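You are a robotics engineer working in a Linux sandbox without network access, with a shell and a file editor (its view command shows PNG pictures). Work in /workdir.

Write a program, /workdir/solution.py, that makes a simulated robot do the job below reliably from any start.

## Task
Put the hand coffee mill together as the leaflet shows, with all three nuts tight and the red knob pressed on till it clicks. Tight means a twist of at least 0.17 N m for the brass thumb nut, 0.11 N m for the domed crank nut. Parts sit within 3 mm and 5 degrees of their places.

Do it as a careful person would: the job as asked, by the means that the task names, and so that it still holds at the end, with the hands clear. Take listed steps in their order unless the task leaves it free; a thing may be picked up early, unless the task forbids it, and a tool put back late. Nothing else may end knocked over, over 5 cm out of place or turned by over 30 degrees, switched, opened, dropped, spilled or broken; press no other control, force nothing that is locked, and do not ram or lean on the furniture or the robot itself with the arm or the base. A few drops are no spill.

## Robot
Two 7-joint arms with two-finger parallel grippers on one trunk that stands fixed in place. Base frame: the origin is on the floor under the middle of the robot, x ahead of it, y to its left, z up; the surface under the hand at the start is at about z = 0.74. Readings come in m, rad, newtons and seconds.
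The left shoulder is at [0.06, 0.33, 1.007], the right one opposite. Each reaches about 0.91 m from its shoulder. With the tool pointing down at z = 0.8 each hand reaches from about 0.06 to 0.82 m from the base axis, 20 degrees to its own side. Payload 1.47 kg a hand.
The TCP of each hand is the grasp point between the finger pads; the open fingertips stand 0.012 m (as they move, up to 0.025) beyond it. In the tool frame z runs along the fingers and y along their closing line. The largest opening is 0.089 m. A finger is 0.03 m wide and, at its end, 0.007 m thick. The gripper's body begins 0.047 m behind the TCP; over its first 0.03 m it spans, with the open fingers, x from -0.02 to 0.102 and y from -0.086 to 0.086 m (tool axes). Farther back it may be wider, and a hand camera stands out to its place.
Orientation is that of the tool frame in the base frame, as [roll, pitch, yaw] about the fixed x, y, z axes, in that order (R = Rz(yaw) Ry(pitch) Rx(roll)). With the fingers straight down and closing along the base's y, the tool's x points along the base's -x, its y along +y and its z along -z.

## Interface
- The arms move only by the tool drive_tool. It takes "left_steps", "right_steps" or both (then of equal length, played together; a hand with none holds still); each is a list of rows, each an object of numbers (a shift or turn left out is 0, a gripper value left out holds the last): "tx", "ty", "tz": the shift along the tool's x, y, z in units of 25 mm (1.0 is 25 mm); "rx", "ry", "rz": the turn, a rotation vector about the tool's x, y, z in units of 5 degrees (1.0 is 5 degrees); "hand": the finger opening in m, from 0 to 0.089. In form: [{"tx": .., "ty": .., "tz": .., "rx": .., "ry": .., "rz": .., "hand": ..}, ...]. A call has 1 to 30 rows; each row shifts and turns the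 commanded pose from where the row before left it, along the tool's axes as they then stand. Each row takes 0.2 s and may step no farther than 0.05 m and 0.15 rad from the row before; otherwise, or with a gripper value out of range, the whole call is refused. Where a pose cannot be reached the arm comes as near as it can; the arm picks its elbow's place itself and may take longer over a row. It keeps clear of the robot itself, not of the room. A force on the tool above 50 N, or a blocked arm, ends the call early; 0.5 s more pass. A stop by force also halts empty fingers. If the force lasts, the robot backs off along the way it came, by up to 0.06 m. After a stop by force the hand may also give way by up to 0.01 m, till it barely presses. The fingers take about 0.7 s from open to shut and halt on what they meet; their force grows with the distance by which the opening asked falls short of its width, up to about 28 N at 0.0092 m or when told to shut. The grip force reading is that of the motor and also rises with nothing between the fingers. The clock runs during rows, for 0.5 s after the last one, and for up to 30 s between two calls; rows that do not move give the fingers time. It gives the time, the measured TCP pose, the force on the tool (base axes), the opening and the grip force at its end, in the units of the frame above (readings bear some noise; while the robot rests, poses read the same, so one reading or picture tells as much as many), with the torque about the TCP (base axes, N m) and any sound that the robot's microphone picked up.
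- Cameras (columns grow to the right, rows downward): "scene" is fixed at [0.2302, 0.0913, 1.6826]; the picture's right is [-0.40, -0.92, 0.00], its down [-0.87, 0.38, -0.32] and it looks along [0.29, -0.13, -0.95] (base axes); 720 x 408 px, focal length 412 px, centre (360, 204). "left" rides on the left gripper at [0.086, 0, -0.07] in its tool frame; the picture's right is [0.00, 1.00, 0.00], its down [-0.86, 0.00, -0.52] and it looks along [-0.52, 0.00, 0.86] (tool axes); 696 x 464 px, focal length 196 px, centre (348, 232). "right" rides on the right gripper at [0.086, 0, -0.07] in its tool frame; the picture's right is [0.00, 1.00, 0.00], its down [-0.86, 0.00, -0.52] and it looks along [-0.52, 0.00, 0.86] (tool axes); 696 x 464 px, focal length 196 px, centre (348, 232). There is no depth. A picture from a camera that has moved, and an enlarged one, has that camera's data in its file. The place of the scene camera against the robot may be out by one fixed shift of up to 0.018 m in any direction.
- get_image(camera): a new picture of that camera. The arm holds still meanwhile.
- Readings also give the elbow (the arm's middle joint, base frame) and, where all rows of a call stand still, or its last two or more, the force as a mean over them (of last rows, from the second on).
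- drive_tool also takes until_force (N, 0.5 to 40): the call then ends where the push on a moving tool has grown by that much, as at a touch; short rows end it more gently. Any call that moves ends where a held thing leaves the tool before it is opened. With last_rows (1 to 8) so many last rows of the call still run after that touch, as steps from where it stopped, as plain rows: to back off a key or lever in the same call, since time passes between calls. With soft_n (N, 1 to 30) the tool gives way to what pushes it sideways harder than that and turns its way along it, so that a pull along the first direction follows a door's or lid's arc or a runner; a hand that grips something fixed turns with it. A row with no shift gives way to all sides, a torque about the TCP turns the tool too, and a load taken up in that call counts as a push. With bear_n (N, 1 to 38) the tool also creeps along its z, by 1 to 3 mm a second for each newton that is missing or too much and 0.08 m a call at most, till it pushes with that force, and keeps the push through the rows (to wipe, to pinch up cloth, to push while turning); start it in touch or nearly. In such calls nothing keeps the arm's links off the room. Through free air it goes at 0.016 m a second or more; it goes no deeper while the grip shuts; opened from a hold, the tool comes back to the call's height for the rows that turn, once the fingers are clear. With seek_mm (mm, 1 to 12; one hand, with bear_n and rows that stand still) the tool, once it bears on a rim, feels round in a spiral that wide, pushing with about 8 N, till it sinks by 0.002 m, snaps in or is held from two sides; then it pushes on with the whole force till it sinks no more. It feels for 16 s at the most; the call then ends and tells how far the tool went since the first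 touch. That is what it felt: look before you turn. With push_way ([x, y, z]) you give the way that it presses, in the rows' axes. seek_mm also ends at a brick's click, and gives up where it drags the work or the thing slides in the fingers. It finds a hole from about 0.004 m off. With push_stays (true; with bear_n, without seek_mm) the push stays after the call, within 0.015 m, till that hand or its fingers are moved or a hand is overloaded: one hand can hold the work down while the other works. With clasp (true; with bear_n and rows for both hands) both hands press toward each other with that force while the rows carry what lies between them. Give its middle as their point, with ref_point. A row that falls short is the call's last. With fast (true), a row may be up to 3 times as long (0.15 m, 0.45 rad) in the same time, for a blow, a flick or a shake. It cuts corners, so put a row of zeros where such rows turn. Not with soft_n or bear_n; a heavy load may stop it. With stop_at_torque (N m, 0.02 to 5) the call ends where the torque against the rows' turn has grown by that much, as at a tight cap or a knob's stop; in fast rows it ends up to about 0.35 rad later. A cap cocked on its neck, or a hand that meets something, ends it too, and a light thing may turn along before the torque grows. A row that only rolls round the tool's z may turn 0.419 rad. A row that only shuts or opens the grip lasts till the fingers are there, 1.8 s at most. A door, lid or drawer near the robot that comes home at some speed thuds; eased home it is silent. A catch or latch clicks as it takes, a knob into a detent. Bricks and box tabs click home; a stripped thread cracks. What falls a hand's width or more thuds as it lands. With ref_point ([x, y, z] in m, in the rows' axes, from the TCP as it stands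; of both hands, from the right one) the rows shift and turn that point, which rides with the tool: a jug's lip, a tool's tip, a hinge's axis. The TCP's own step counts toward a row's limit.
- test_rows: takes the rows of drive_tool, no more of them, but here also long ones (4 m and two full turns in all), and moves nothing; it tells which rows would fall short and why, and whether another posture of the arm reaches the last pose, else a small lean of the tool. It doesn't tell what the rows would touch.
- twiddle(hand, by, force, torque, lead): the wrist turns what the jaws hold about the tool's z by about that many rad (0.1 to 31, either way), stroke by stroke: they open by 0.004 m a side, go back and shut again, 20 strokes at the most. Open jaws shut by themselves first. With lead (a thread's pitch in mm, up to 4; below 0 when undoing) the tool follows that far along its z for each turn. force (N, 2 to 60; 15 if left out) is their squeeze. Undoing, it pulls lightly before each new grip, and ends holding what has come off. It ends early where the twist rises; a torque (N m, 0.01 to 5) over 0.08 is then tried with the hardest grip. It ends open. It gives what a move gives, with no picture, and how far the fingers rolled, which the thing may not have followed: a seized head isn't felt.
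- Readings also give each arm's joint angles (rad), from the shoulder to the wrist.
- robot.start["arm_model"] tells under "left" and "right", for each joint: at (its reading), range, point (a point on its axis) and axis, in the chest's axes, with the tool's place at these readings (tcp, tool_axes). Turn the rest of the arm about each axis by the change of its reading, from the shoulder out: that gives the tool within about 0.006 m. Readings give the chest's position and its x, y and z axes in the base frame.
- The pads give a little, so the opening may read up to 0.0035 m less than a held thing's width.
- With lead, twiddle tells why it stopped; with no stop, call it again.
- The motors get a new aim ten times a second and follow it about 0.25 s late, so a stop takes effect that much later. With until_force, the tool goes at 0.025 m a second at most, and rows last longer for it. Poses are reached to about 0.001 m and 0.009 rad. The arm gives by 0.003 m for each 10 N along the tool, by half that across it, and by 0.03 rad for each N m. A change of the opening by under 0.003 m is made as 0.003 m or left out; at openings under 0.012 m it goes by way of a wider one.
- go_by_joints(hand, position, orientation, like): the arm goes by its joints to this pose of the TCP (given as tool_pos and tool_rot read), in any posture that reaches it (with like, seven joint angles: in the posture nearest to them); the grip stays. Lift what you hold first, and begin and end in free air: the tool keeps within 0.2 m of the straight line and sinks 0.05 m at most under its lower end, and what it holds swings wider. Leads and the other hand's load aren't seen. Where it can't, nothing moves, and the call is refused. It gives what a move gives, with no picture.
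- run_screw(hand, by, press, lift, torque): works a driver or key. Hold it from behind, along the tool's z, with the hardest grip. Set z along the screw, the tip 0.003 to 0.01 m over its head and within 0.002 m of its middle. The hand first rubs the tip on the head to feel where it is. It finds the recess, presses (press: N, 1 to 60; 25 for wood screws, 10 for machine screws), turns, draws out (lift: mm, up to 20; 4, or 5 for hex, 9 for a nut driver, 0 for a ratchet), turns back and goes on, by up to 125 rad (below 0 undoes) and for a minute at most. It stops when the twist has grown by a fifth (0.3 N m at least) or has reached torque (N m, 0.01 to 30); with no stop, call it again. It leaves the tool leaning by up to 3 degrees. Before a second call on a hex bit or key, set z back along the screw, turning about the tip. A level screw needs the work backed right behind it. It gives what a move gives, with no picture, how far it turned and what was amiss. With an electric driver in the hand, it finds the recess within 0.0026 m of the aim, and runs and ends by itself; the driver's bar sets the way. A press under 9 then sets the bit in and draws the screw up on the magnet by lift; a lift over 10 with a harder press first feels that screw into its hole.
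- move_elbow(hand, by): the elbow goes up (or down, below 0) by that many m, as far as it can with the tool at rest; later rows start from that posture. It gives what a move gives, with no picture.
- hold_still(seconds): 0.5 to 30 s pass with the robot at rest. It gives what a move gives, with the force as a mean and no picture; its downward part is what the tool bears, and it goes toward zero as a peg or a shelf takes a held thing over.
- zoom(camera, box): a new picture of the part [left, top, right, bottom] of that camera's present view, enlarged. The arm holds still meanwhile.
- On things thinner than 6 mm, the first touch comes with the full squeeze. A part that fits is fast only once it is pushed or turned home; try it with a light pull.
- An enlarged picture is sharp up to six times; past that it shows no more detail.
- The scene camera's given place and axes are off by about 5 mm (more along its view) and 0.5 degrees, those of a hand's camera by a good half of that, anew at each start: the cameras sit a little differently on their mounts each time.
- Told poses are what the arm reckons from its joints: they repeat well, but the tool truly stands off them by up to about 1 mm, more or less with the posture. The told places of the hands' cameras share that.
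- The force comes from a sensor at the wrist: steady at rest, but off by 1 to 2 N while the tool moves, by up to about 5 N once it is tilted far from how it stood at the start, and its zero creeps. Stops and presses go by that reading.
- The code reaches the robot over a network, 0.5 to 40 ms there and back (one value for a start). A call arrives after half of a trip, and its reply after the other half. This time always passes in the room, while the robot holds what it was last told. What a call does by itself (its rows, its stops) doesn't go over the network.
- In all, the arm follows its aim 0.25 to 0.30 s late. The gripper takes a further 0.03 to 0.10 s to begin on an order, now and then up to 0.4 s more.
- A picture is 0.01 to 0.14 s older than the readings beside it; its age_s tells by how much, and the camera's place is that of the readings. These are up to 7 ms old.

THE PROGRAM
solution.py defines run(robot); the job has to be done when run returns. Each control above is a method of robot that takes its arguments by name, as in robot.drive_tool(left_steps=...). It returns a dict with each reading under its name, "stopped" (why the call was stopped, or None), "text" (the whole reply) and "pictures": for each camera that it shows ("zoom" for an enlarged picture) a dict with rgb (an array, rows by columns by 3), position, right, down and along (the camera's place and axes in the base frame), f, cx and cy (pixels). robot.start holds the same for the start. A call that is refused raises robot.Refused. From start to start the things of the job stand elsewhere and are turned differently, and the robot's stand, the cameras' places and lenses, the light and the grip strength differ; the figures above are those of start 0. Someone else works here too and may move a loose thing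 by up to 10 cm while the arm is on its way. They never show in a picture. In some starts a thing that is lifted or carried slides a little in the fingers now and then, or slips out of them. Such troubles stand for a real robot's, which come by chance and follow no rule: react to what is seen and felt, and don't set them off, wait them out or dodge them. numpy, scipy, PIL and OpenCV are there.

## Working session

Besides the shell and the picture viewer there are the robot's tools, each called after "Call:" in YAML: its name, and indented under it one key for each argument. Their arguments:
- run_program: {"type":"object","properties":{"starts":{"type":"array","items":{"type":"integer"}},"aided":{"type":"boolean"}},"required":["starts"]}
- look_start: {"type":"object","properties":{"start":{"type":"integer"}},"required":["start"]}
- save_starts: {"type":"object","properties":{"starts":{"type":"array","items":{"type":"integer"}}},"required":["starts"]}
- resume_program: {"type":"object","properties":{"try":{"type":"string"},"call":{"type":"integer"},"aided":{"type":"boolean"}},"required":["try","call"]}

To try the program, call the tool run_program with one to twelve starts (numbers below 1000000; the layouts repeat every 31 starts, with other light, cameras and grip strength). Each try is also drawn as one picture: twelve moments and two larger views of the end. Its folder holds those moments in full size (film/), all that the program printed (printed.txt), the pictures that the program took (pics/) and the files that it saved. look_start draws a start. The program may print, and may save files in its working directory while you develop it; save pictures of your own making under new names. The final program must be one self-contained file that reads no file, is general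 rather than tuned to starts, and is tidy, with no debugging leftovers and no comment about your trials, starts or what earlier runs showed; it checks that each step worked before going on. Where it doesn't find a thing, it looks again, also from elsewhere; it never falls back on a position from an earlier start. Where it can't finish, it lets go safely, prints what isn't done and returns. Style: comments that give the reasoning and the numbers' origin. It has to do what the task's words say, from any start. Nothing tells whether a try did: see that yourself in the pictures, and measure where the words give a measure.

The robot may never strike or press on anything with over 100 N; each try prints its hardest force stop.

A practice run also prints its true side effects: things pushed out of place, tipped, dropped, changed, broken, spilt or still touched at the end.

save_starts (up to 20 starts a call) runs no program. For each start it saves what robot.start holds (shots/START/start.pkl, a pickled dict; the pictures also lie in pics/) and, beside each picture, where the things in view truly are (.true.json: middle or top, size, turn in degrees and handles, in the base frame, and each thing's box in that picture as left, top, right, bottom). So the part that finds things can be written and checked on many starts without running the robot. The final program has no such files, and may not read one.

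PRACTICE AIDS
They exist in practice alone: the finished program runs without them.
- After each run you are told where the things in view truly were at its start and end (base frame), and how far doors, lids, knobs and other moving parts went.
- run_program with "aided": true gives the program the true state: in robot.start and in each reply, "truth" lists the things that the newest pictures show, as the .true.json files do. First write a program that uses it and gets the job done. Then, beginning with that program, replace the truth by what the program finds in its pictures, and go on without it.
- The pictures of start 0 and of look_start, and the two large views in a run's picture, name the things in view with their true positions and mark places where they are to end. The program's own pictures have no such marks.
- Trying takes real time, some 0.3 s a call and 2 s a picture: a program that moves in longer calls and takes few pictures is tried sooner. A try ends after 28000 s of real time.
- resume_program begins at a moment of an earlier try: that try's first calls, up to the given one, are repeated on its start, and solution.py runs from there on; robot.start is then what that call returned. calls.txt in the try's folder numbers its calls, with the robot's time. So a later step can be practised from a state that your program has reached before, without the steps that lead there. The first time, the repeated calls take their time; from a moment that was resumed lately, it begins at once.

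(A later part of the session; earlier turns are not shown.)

```bash
cd /workdir/runs; for r in 031 034 036; do echo "=== $r"; awk '/^def fixcam/{f=1} f' ${r}_start0/solution.py | tail -n +7; done | cut -c1-220
```

```text
=== 031

def run(robot):
    job = restore(X, robot, '/workdir/runs/030_start0/state_541.pkl')
    part = job.get(knob); cr = [p for p in job.parts if p.kind is crank][0]
    cr.pose = Pose(job.at(159.5).p, yawed(deg(-97)))
    goals = knob.alike(cr.pose @ Pose([80, 0, 10]))
    plan = job.plan(part, goals, 30 * UP, deg([80, 70, 90]))
    arm = plan[0]; job.pick(part, *plan)
    show('held', arm.look((arm.tool @ arm.held).outward(20 * UP), 30), (KNOB, arm.tool @ arm.held))
    cost, q = rate(arm, [g @ arm.held.inverse() for g in goals], 38, job.solids(arm, part), 30 * UP); log(cost)
    goal = goals[cost.argmin()]; tool = goal @ arm.held.inverse(); out = level_frame(tool)[:, 0]; out *= np.sign(out @ tool.R[:, 2])
    views = []
    for k, w in enumerate((30 * UP - 45 * out, 35 * UP)):
        if k == 0: job.travel(arm, tool + w, q[cost.argmin()])
        else: arm.move(tool + w)
        views.append(arm.look(goal.p + w / 2 + 20 * UP, 45)); job.gauge(arm, views[-1])
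        views[-1].screens = [s.at(arm.tool @ arm.held) for s in knob.hull]
        p, sup = fit(views[-1:], CRANK[1:], cr.pose, [3, 3, 0, 0, 0, 0.03], search=6, pivot=(80, 0, 0)); log('pin', p.outward(np.array([80, 0, 10.])), sup); show('pin', views[-1], (CRANK, p))
    p, sup = fit(views, CRANK[1:], p, [3, 3, 2, 0, 0, 0.03], pivot=(80, 0, 0)); log('pin', p.outward(np.array([80, 0, 10.])), sup)
    goal = Pose(p.outward(np.array([80, 0, 10.])), goal.R); tool = goal @ arm.held.inverse()
    arm.move(tool + 30 * UP); arm.move(tool + 20 * UP, step=4, until_force=4)
    job.goal = goal.p
    save(job, 'above pin')
    arm.move(tool - 4 * UP, step=2, until_force=3); log('touch', (arm.tool @ arm.held).p - goal.p)
    show('touch', arm.look(goal.p + 15 * UP, 30))
    save(job, 'on pin')
=== 034

def run(robot):
    job = restore(X, robot, '/workdir/runs/031_start0/state_559.pkl')
    arm = job.arms[1]; goal = job.goal; part = arm.load; side = arm.aim; q = arm.q
    job.release(arm, 0)
    v = arm.look(goal + 5 * UP, 14); show('rel', v)
    arm.move(arm.aim + 50 * UP, step=10)
    v = arm.look(goal + 15 * UP, 30)
    p, sup = fit([v], KNOB, Pose(goal), [3, 3, 1, .03, .03, 0], search=4); log(p.p - goal, np.degrees(p.tilt), sup); show('rel', v, (KNOB, p))
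    top = p.outward(38 * UP)
    arm.grip(0)
    R = attitude(deg(20), deg(15)); tool = Pose(top - R @ [-12, 0, 26] * [1, 1, 1], R)
    R = attitude(deg(20), deg(0)); tool = Pose(top - R @ [0, 0, 26], R)
    job.travel(arm, tool + 30 * UP)
    arm.move(tool + 8 * UP, step=5, until_force=4)
    arm.move(tool - 8 * UP, step=2, until_force=3); log('touch', arm.tool.p - tool.p)
    save(job, 'touch')
    for f in (8, 12, 15, 18, 21, 24, 27, 30):
        arm.drive([arm.aim] * 8, bear_n=f); log('press', arm.tool.p - tool.p, repr(arm.text[-20:]))
        v = arm.look(goal + 25 * UP, 30); show('press', v)
        if 'heard' in arm.text: break
    arm.move(arm.aim + 40 * UP, step=4)
    arm.grip(38)
    job.travel(arm, side + 50 * UP, q)
    v = arm.look(goal + 15 * UP, 30)
    p, sup = fit([v], KNOB, Pose(goal), [3, 3, 1, .03, .03, 0], search=4); log(p.p - goal, np.degrees(p.tilt), sup); show('rel', v, (KNOB, p))
    arm.move(side, step=4, until_force=4)
    v = arm.look(goal + 5 * UP, 14); show('rel', v)
    arm.grip(0); arm.move(arm.aim + 12 * UP, step=1, until_force=4)
    v = arm.look(goal + 5 * UP, 14); show('pull', v)
    job.robot.hold_still(seconds=0.5)
    arm.grip(38); arm.move(arm.aim + 50 * UP, step=10)
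    save(job, 'knob')
=== 036

def run(robot):
    job = X(Spy(robot)); from_truth(job, robot.start['truth'])
    T = pickle.load(open('/workdir/dev/camtruth.pkl', 'rb'))
    for arm in job.arms: arm.camera = Pose(*T[0, arm.side])
    job.busy = job.arms[1]; job.park(job.arms[0]); job.park(job.arms[1])
    part = job.get(drawer)
    back = np.array([-1., 0, 0])
    seat = Pose([-63 - 24, 0, PLATE + 1.5])
    plan = job.plan(part, [job.mill @ seat], 72 * back + 5 * UP)
    arm = plan[0]; job.pick(part, *plan)
    job.gauge(arm, arm.look((arm.tool @ arm.held).outward(np.array([40, 0, 20.])), 65))
    tool = job.mill @ seat @ arm.held.inverse()
    job.travel(arm, tool + 75 * back + 50 * UP)
    arm.move(tool + 72 * back + 3 * UP, step=10, until_force=4)
    view = arm.look(job.mill.outward(np.array([-70, 0, 50.])), 100)
    job.gauge(arm, view); job.locate(view)
    save(job, 'before')
    tool = job.mill @ seat @ arm.held.inverse()
    arm.move(tool + 70 * back, step=4, until_force=4)
    arm.move(tool, step=4, until_force=3)
    view = arm.look(job.mill.outward(np.array([-70, 0, 40.])), 70); show('in', view, (DRAWER, arm.tool @ arm.held))
    arm.move(tool - 3 * UP, step=1, until_force=2)
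    job.release(arm, 0)
    arm.move(arm.aim + 45 * back)
    view = arm.look(job.mill.outward(np.array([-80, 0, 40.])), 60); show('rel', view, (DRAWER, part.pose))
    arm.grip(34)
    R = arm.aim.R
    home = Pose(job.mill.outward(np.array([-63 - 8, 0, PLATE + 22])) - R @ [15.5, 0, tip_reach(34) + 1], R)
    arm.move(home + 32 * back, step=10, until_force=4)
    view = arm.look(job.mill.outward(np.array([-90, 0, 30.])), 60); show('push', view, (DRAWER, part.pose))
    save(job, 'push')
    arm.move(home - 6 * back, step=2, until_force=2.5); log('home', arm.tool.p - home.p)
    view = arm.look(job.mill.outward(np.array([-75, 0, 30.])), 50); show('push', view, (DRAWER, job.at(PLATE, -63)))
    arm.move(arm.aim + 20 * back); arm.move(arm.aim + 60 * UP)
    view = arm.look(job.mill.outward(np.array([-45, 0, 50.])), 80); show('push', view, (DRAWER, job.at(PLATE, -63))); job.locate(view)
    job.robot.get_image(camera=arm.side)
    save(job, 'drawer')
```

```bash
cd /workdir/runs; for r in 020 021 022 023; do echo "=== $r"; grep -n "^def run" ${r}_start0/solution.py; awk '/^def run/{f=1} f' ${r}_start0/solution.py ; done | cut -c1-200 | head -120; grep -v "^   #" 036_start0/log.txt; cat 024_start0/log.txt 025_start0/log.txt 026_start0/log.txt | grep -v "^   #" | cut -c1-170
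```

```text
=== 020
1006:def run(robot):
def run(robot):
    job = restore(X, robot, '/workdir/runs/018_start0/state_180.pkl')
    arm = job.busy; arm.grip(34); arm.move(arm.aim + 60 * UP)
    at = lambda z, x=0, y=0, yaw=0: job.mill @ Pose([x, y, z], yawed(yaw))
    part = job.get(thumb_nut)
    job.put(part, at(96.5, *STUDS[1][:2]), 25, [stud(STUDS[1])], job.mill, 7)
    seat = np.r_[part.pose.p[:2], 830.5]
    arm, hold, B, q = job.stroke(part, seat)
    P = lambda b: Pose(seat, yawed(b)) @ hold
    b = B[len(B) // 3]
    job.travel(arm, P(b) + 50 * UP, q); arm.grip(30)
    view = arm.look(part.pose.p, 40)
    p2, sup = fit([view], THUMB_NUT, part.pose, [3, 3, 0, 0, 0, 0], search=4); log('nut', p2.p, sup); show('nut', view, (THUMB_NUT, p2))
    seat[:2] = p2.p[:2]
    arm.move(P(b), step=5, until_force=5)
    job.seat, job.b = seat, b
    save(job, 'roll')
    f, l = heading(b), heading(b + np.pi / 2)
    s = 4.5
    for a in (-12, -6, 0, 6, 11):
        arm.move(P(b) + a * f - s * l); log('static', a, arm.force @ f, arm.force @ l)
    arm.move(P(b) + 11 * f + s * l); log('static', arm.force @ f, arm.force @ l)
    cyc = [(3, 1), (-5, 1), (-13, 1), (-13, 0), (-13, -1), (-5, -1), (3, -1), (11, -1), (11, 0), (11, 1)]
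    for k in range(1):
        arm.drive([P(b) + a * f + s * c * l for a, c in cyc * 3])
    arm.move(P(b))
=== 021
1012:def run(robot):
def run(robot):
    job = restore(X, robot, '/workdir/runs/020_start0/state_204.pkl')
    arm = job.busy; seat, b = job.seat, job.b
    hold = Pose(seat, yawed(b)).inverse() @ arm.aim
    P = lambda b: Pose(seat, yawed(b)) @ hold
    log('hold', hold.p, np.degrees(np.arccos(-hold.R[2, 2])), np.degrees(b))
    f, l = heading(b), heading(b + np.pi / 2)
    s = 4.5
    log(tr(job, 'thumb', seat))
    cyc = [(3, 1), (-5, 1), (-13, 1), (-13, 0), (-13, -1), (-5, -1), (3, -1), (11, -1), (11, 0), (11, 1)]
    arm.move(P(b) + 11 * f); arm.move(P(b) + 11 * f + s * l)
    log(tr(job, 'thumb', seat))
    for k in range(2):
        arm.drive([P(b) + a * f + s * c * l for a, c in cyc[:5]]); log(tr(job, 'thumb', seat))
        arm.drive([P(b) + a * f + s * c * l for a, c in cyc[5:]]); log(tr(job, 'thumb', seat))
    for k in range(2):
        arm.drive([P(b) + a * f + s * c * l for a, c in cyc]); log(tr(job, 'thumb', seat))
    for k in range(3):
        arm.drive([P(b) + a * f + s * c * l for a, c in cyc * 3]); log(tr(job, 'thumb', seat))
    arm.move(P(b)); log(tr(job, 'mill box'))
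    save(job, 'rolled')
=== 022
1014:def run(robot):
def run(robot):
    job = restore(X, robot, '/workdir/runs/021_start0/state_240.pkl')
    arm = job.busy; seat, b = job.seat, job.b
    hold = thumb_nut.hold(0, deg(30))
    P = lambda b: Pose(seat, yawed(b)) @ hold
    f, l = heading(b), heading(b + np.pi / 2)
    s = 4.5
    cyc = [(3, 1), (-8, 1), (-17, 1), (-17, 0), (-17, -1), (-6, -1), (5, -1), (14, -1), (14, 0), (14, 1)]
    arm.move(P(b) + 14 * f); arm.move(P(b) + 14 * f + s * l)
    log(tr(job, 'thumb', seat))
    for k in range(3):
        arm.drive([P(b) + a * f + s * c * l for a, c in cyc * 3]); log(tr(job, 'thumb', seat))
    arm.move(P(b)); log(tr(job, 'mill box'))
    B = deg([80, 75, 70, 65, 60, 55, 50])
    for k in range(4):
        arm.drive([P(c) for c in B], hand=0, stop_at_torque=0.24); log(tr(job, 'thumb', seat))
        arm.grip(32); arm.move(P(B[0]))
    arm.move(arm.aim + 70 * UP)
    log(tr(job, 'mill box'))
    save(job, 'nut 2 tight')
    at = lambda z, x=0, y=0, yaw=0: job.mill @ Pose([x, y, z], yawed(yaw))
    job.put(job.get(bush), at(126.5), 66, TIP, at(184), 58)
    log(tr(job, 'bush'), tr(job, 'spindle'))
    job.put(job.get(cover), at(135), 57, TIP, at(184), 49)
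    log(tr(job, 'cover'))
    job.put(job.get(collar), at(149.5), 43, TIP, at(184), 35)
    log(tr(job, 'collar'))
=== 023
1014:def run(robot):
def run(robot):
    job = X(Spy(robot)); from_truth(job, robot.start['truth'] + [dict(name='coffee mill box', centre=[.71, 0, 0])])
    job.calibrate()
    part = min([p for p in job.parts if p.kind in (bush, collar, ring, thumb_nut)], key=lambda p: np.linalg.norm(p.pose.p[:2] - [470, 0]) + 60 * (p.kind is not bush))
    log(part.kind.name, part.pose.p); print(part.kind.name)
    for arm in job.arms[::-1]:
        R = attitude(0, deg(30)); c = part.pose.p + part.kind.height * UP
        first = True
        for h, d in ((140, 45), (260, 80)):
            for dx, dy in ((-1, 0), (0.5, 0), (0, 1), (0, -1)):
                g = Pose(c + [dx * d, dy * d, h] - R @ arm.camera.p, R)
                if first: job.travel(arm, g); arm.grip(88); first = False
                else: arm.move(g)
                v = arm.look(c, 30)
                p, sup = fit([v], part.kind.shape, part.pose, [9, 9, 0, 0, 0, 0], search=6)
                log(arm.side, p.p, sup); show(arm.side, v, (part.kind.shape, p))
plan drawer 4.367376962402483 ('right', np.float64(29.999999999999993), np.float64(-11.000000000000004))
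look drawer [535.96 128.03 740.  ] [ 0.9   1.21 -0.  ] 0.2893970277120352 0.51309097
gauge drawer [-0.35 -0.04  1.46] [-0.32 -5.17  3.47] 0.5491628
gauge drawer [0.55 0.06 0.67] [ 0.65  2.84 -0.62] 0.6132171
mill [668.34 -33.57 740.  ] [-1.66  1.43  0.  ] 0.055450360746088084 0.9411765
== saved before call 14 clock 29.1
== saved push call 25 clock 40.7
home [ 1.16  0.1  -0.55]
mill [668.63 -33.72 740.  ] [ 0.29 -0.15  0.  ] -0.123829050675482 0.7024052
== saved drawer call 31 clock 47.2
plan bush 9.838187030595257 ('left', np.float64(29.999999999999993), np.float64(-6.00000000000001))
look bush [ 415.1  -152.64  740.  ] [ 1.1  -0.64  0.  ] 0.0 0.9566145
gauge bush [ 0.16 -0.01 -0.05] [  0.35 -10.38  -0.  ] 0.916942
gauge bush [ 0.01 -0.06 -0.16] [-1.06  2.58  0.  ] 0.900349
mill [668.17 -39.35 740.  ] [ 0.17 -1.35  0.  ] -1.9809411369453476 0.5014448
== saved above bush call 292 clock 468.1
seat bush [ -0.34  -0.32 125.75] [-0.35 -0.3  -0.55]
after [ -0.49  -0.11 127.11] 0.8449641
== saved bush call 297 clock 478.7
[([0.667, -0.038, 0.877], 163.0)] [([0.667, -0.038, 0.86], -76.0)]
plan cover 4.424167262181209 ('left', np.float64(29.999999999999993), np.float64(-4.0))
look cover [707.6  133.45 740.  ] [ 1.6  -0.55  0.  ] 0.0 0.94569683
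gauge cover [-0.08 -0.02  0.28] [-0.5   3.58  0.  ] 0.8956583
gauge cover [ 0.06 -0.   -0.05] [-0.43 -5.41 -0.  ] 0.79097724
mill [667.94 -39.8  740.  ] [-0.23 -0.44 -0.  ] -1.8775367199158686 0.52539223
== saved above cover call 314 clock 499.9
seat cover [  0.9    0.08 146.93] [ 0.91  0.05 11.93]
seat cover [  1.05  -0.3  129.79] [ 1.04 -0.34 -5.21]
after [ -0.75   0.79 135.61] 0.64032674
== saved cover call 319 clock 519.2
[([0.666, -0.038, 0.88], -33.0)]
plan collar 5.13858021652991 ('right', np.float64(29.999999999999993), np.float64(8.999999999999966))
look collar [465.28 170.9  740.  ] [ 1.28  1.9  -0.  ] 0.0 0.49246728
plan collar 5.263184498462671 ('right', np.float64(29.999999999999993), np.float64(8.999999999999966))
look collar [464.93 170.86 740.  ] [ 0.93  1.86 -0.  ] 0.0 0.50211614
TROUBLE the fingers did not close on the collar
plan collar 5.313741164997884 ('left', np.float64(29.999999999999993), np.float64(112.0))
look collar [402.59  94.41 740.  ] [ 0.59  0.41 -0.  ] 0.0 0.5934232
gauge collar [ 0.52  0.08 -1.16] [0.08 6.55 0.  ] 0.63777566
gauge collar [ 0.27 -0.03 -0.69] [-0.04 33.7   0.02] 0.55172414
mill [667.76 -39.46 740.  ] [-0.18  0.34 -0.  ] -1.901399646205489 0.64695054
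== saved above collar call 343 clock 565.6
seat collar [  1.21  -0.28 147.88] [ 1.2  -0.32 -1.12]
after [ -0.56   0.35 146.58] 0.69013083
== saved collar call 347 clock 573.1
[([0.667, -0.038, 0.894], -107.0)] [([0.659, -0.038, 0.791], -92.0)]
plan crank 6.893253644069832 ('left', np.float64(29.999999999999993), np.float64(-129.00000000000003))
look crank [378.38 141.56 740.  ] [-0.57 -0.24  0.  ] 0.38049099385527957 0.5513186
gauge crank [-0.26 -0.1   0.47] [-0.25 -1.55 -9.27] 0.76748925
gauge crank [ 0.11  0.08 -0.11] [-0.15 -6.13 -0.17] 0.6629543
mill [667.5  -39.56 740.  ] [-0.27 -0.1   0.  ] -1.9193946100799968 0.60120463
== saved crank hover call 367 clock 592.5
== saved above crank call 369 clock 596.8
seat crank [  0.07  -0.03 159.99] [ 0.07 -0.03  0.99]
after [  0.69  -0.9  161.72] 0.7364769
== saved crank call 373 clock 602.9
[([0.677, -0.077, 0.91], -76.0)] [([0.667, -0.038, 0.86], -76.0)]
plan domed nut 4.785613912747735 ('left', np.float64(29.999999999999993), np.float64(109.99999999999997))
look domed nut [493.07  41.32 740.  ] [0.07 0.32 0.  ] 0.0 0.6879413
gauge domed nut [-0.06 -0.12  0.78] [-0.68 -6.46  0.01] 0.8126832
gauge domed nut [-0.07  0.05  0.47] [-0.14  3.81 -0.  ] 0.8151416
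mill [667.91 -39.6  740.  ] [ 0.41 -0.04 -0.  ] -2.1653715430670006 0.5489636
== saved above domed nut call 390 clock 628.1
seat domed nut [  0.43  -0.32 179.18] [ 0.42 -0.34 10.18]
seat domed nut [  0.9  -3.5 176.4] [ 0.77 -3.54  7.4 ]
after [ -0.11  -0.43 171.56] 0.45049185
== saved domed nut call 395 clock 649.8
[([0.667, -0.04, 0.93], 108.0)] [([0.678, -0.078, 0.909], -74.0)]
```

```bash
cd /workdir/runs; cut -c1-190 022_start0/log.txt | head -90; ls ../pics | head -30
```

```text
   #241 t402.2 r drive 1  p[718.1 -74.5 864.7] F[0.2, 0.0, 0.8] M[-0.05, 0.04, 0.01] w29.6
   #242 t402.9 r drive 1  p[714.1 -74.  865.2] F[2.2, -0.5, 0.5] M[-0.02, 0.01, 0.01] w29.6
[([0.715, -0.084, 0.842], 54.0)]
   #245 t409.6 r drive 30  p[714.3 -73.7 865.1] F[2.1, -0.7, 1.1] M[-0.03, 0.02, -0.03] w29.2
[([0.714, -0.085, 0.841], -60.0)]
   #248 t416.2 r drive 30  p[714.3 -74.5 865.1] F[2.3, -0.6, 0.9] M[-0.05, -0.03, -0.04] w29.2
[([0.715, -0.085, 0.841], 57.0)]
   #251 t422.9 r drive 30  p[715.1 -75.1 865. ] F[3.7, -1.3, -0.2] M[-0.07, 0.0, -0.03] w29.2
[([0.715, -0.088, 0.841], 56.0)]
   #254 t423.9 r drive 1  p[715.3 -87.8 865.3] F[-0.1, -0.4, 0.3] M[0.01, -0.01, -0.02] w29.6
[([0.66, -0.037, 0.791], -91.0)]
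   #257 t426.0 r drive 7 {'stop_at_torque': 0.24} p[715.7 -88.1 865.3] F[-0.8, -0.5, 1.7] M[-0.05, -0.11, -0.16] w23.1 stopped in row 5 (right hand): the torque grew by the amount asked; the
[([0.715, -0.088, 0.84], 44.0)]
   #260 t427.1 r drive 1  p[715.6 -88.1 865.3] F[-0.2, -0.2, 0.4] M[-0.01, -0.01, -0.03] w32.5
   #261 t428.2 r drive 2  p[715.1 -88.3 865.1] F[-0.3, -0.5, 0.5] M[0.02, -0.02, -0.03] w32.5
   #262 t430.1 r drive 7 {'stop_at_torque': 0.24} p[715.7 -87.3 864.9] F[-2.4, -0.7, 1.6] M[-0.07, 0.11, -0.12] w22.8 stopped in row 6 (right hand): the torque grew by the amount asked; the 
[([0.714, -0.089, 0.84], 42.0)]
   #265 t431.1 r drive 1  p[716.1 -86.6 865.3] F[0.0, -0.4, 0.6] M[0.01, 0.03, 0.01] w32.5
   #266 t432.3 r drive 3  p[715.8 -88.2 865. ] F[0.3, 0.2, 0.7] M[-0.07, 0.05, 0.01] w32.5
   #267 t434.2 r drive 7 {'stop_at_torque': 0.24} p[715.9 -86.3 865.1] F[-3.1, -1.0, 1.3] M[-0.07, -0.03, -0.21] w22.8 stopped in row 7 (right hand): the torque grew by the amount asked; the
[([0.714, -0.089, 0.84], 39.0)]
   #270 t435.3 r drive 1  p[715.9 -85.9 865.1] F[-0.3, 0.1, 0.2] M[-0.03, -0.01, -0.04] w32.0
   #271 t436.5 r drive 3  p[715.4 -86.6 865. ] F[-0.2, -0.3, 0.7] M[-0.01, -0.02, -0.03] w32.0
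   #272 t438.5 r drive 7 {'stop_at_torque': 0.24} p[715.3 -87.6 864.7] F[-0.7, 0.7, 0.7] M[-0.02, 0.08, -0.25] w22.8 stopped in row 7 (right hand): the torque grew by the amount asked; the c
[([0.714, -0.089, 0.84], 37.0)]
   #275 t439.6 r drive 1  p[715.2 -86.7 865. ] F[-0.4, -0.1, 0.7] M[-0.04, 0.0, -0.03] w32.5
   #276 t440.7 r drive 3  p[715.7 -88.5 864.7] F[-0.1, 0.2, 0.4] M[-0.03, 0.0, -0.04] w32.5
   #277 t441.9 r drive 2  p[715.3 -88.  934.9] F[0.1, -0.1, 0.6] M[-0.03, 0.02, -0.01] w32.5
[([0.659, -0.038, 0.791], -92.0)]
== saved nut 2 tight call 279 clock 441.9
plan bush 14.461966863214943 ('left', np.float64(29.999999999999993), np.float64(-6.00000000000001))
   #280 t449.6 r go_by 0  p[ 309.8 -400.  1070.3] F[0.1, -0.3, 0.3] M[0.03, 0.04, -0.02] w32.5
   #281 t454.0 l go_by 0  p[ 408.4 -151.2  839.9] F[0.4, 0.3, 0.6] M[-0.03, 0.09, -0.06] w34.3
   #282 t454.9 l drive 1  p[ 408.7 -150.5  840. ] F[0.3, 0.3, 0.6] M[-0.03, 0.09, -0.05] w34.3
look bush [ 415.21 -152.8   740.  ] [ 1.21 -0.8  -0.  ] 0.0 0.6820041
   #284 t456.2 l drive 1  p[ 410.1 -152.1  830.5] F[0.2, 0.2, 0.6] M[-0.01, 0.08, -0.04] w34.3
   #285 t458.7 l drive 10 {'until_force': 6} p[ 409.7 -152.3  780.8] F[0.4, 0.3, 0.8] M[-0.02, 0.1, -0.05] w34.3
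   #286 t459.7 l drive 1  p[ 409.6 -151.7  780.8] F[0.4, 0.0, 0.7] M[0.0, 0.1, -0.03] w23.6
   #287 t462.0 l drive 5  p[ 409.8 -153.   840.5] F[0.4, 0.1, 0.5] M[0.01, 0.08, -0.04] w23.6
gauge bush [ 0.91 -0.01 -2.39] [ 0.01 -0.41  0.01] 0.84399575
   #289 t465.5 l go_by 0  p[634.1 -14.6 983.4] F[0.2, -0.1, 0.4] M[0.03, 0.05, -0.03] w23.6
gauge bush [ 0.11 -0.04 -0.42] [-0.5   0.38  0.  ] 0.83723724
target [-3.57 -1.11 -0.  ] -6.051434076959473e-13 0.4131379
   #291 t466.9 l drive 2  p[662.3 -34.  975.9] F[0.2, 0.1, 0.4] M[0.0, 0.07, -0.04] w23.6
   #292 t467.8 l drive 2 {'until_force': 5} p[662.5 -34.  971.3] F[0.3, 0.0, 0.5] M[0.02, 0.07, -0.04] w23.6
== saved above bush call 292 clock 467.8
   #293 t472.0 l drive 30 {'until_force': 4} p[663.9 -34.  951. ] F[-0.1, 0.1, 1.2] M[0.03, 0.05, -0.02] w23.6 stopped in row 18 (left hand): TOUCH
seat bush [ -1.82  -1.45 167.42] [ 1.75 -0.34 40.92]
   #294 t473.1 l drive 1  p[664.1 -34.1 951. ] F[0.1, 0.1, 0.6] M[0.02, 0.05, -0.03] w34.0
   #295 t474.8 l drive 6  p[ 663.1  -34.3 1027.4] F[0.0, -0.2, 0.5] M[0.05, 0.03, -0.01] w34.0
after [ -1.97  -1.39 167.25] 0.24387695
== saved bush call 296 clock 474.8
[([0.667, -0.038, 0.877], 170.0)] [([0.667, -0.038, 0.86], -76.0)]
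plan cover 4.894015075911433 ('left', np.float64(29.999999999999993), np.float64(-4.0))
   #301 t478.2 l go_by 0  p[702.6 134.5 826.4] F[0.3, 0.3, 0.2] M[-0.01, 0.07, -0.05] w34.0
   #302 t479.4 l drive 1  p[702.7 133.8 828.1] F[0.3, 0.2, 0.7] M[0.0, 0.08, -0.04] w70.0
look cover [707.83 133.97 740.  ] [ 1.83 -0.03 -0.  ] 0.0 0.36652246
   #304 t480.5 l drive 1  p[704.8 134.  818.7] F[0.2, 0.2, 0.5] M[-0.02, 0.06, -0.05] w70.0
   #305 t483.3 l drive 11 {'until_force': 6} p[703.6 133.7 769.1] F[0.1, 0.0, 0.6] M[0.01, 0.05, -0.02] w70.0
   #306 t485.0 l drive 1  p[703.5 133.9 768.9] F[0.1, 0.0, 0.6] M[0.02, 0.06, -0.03] w60.0
   #307 t486.5 l drive 5  p[703.8 133.8 828.6] F[0.3, -0.1, 0.3] M[0.01, 0.08, -0.03] w60.0
gauge cover [ 1.03 -0.   -3.42] [0.   5.69 0.  ] 0.8477081
   #309 t488.9 l go_by 0  p[ 606.5    1.8 1022.4] F[-0.1, -0.3, 0.5] M[0.07, 0.02, -0.01] w60.0
   #310 t489.9 l go_by 0  p[620.   -6.8 972.7] F[0.1, -0.1, 0.4] M[0.05, 0.04, -0.02] w60.0
gauge cover [-0.11 -0.03 -0.17] [-0.31  4.69 -0.  ] 0.82045454
target [-3.27  1.26 -0.  ] -1.2883605855553179e-12 0.47783047
   #312 t491.1 l drive 2  p[664.6 -32.3 964.3] F[0.0, -0.1, 0.2] M[0.04, 0.04, -0.02] w60.0
   #313 t492.1 l drive 2 {'until_force': 5} p[664.6 -32.4 959.6] F[0.2, -0.1, 0.3] M[0.03, 0.06, -0.03] w60.0
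== saved above cover call 313 clock 492.1
   #314 t498.7 l drive 30 {'until_force': 4} p[665.3 -32.8 917.7] F[-0.2, 0.2, 3.2] M[-0.01, 0.02, -0.03] w60.0
   #315 t500.0 l drive 9 {'until_force': 4} p[665.4 -32.9 917.7] F[-0.3, 0.1, 1.3] M[0.04, 0.02, -0.01] w60.0 stopped in row 4 (left hand): TOUCH
seat cover [ -1.77   0.46 145.19] [ 1.49 -0.79 10.19]
   #316 t500.9 l drive 1  p[665.4 -32.9 917.5] F[-0.1, -0.3, 0.4] M[0.05, 0.01, 0.0] w70.0
   #317 t502.5 l drive 5  p[665.1 -33.2 984.8] F[-0.1, 0.1, 0.1] M[0.02, 0.0, -0.03] w70.0
after [ -1.19  -0.39 144.11] 0.4334507
== saved cover call 318 clock 502.5
[([0.668, -0.035, 0.89], -29.0)]
plan collar inf None
leaf.png
m1.png
m2.png
m3.png
m4.png
sc.png
t.png
```

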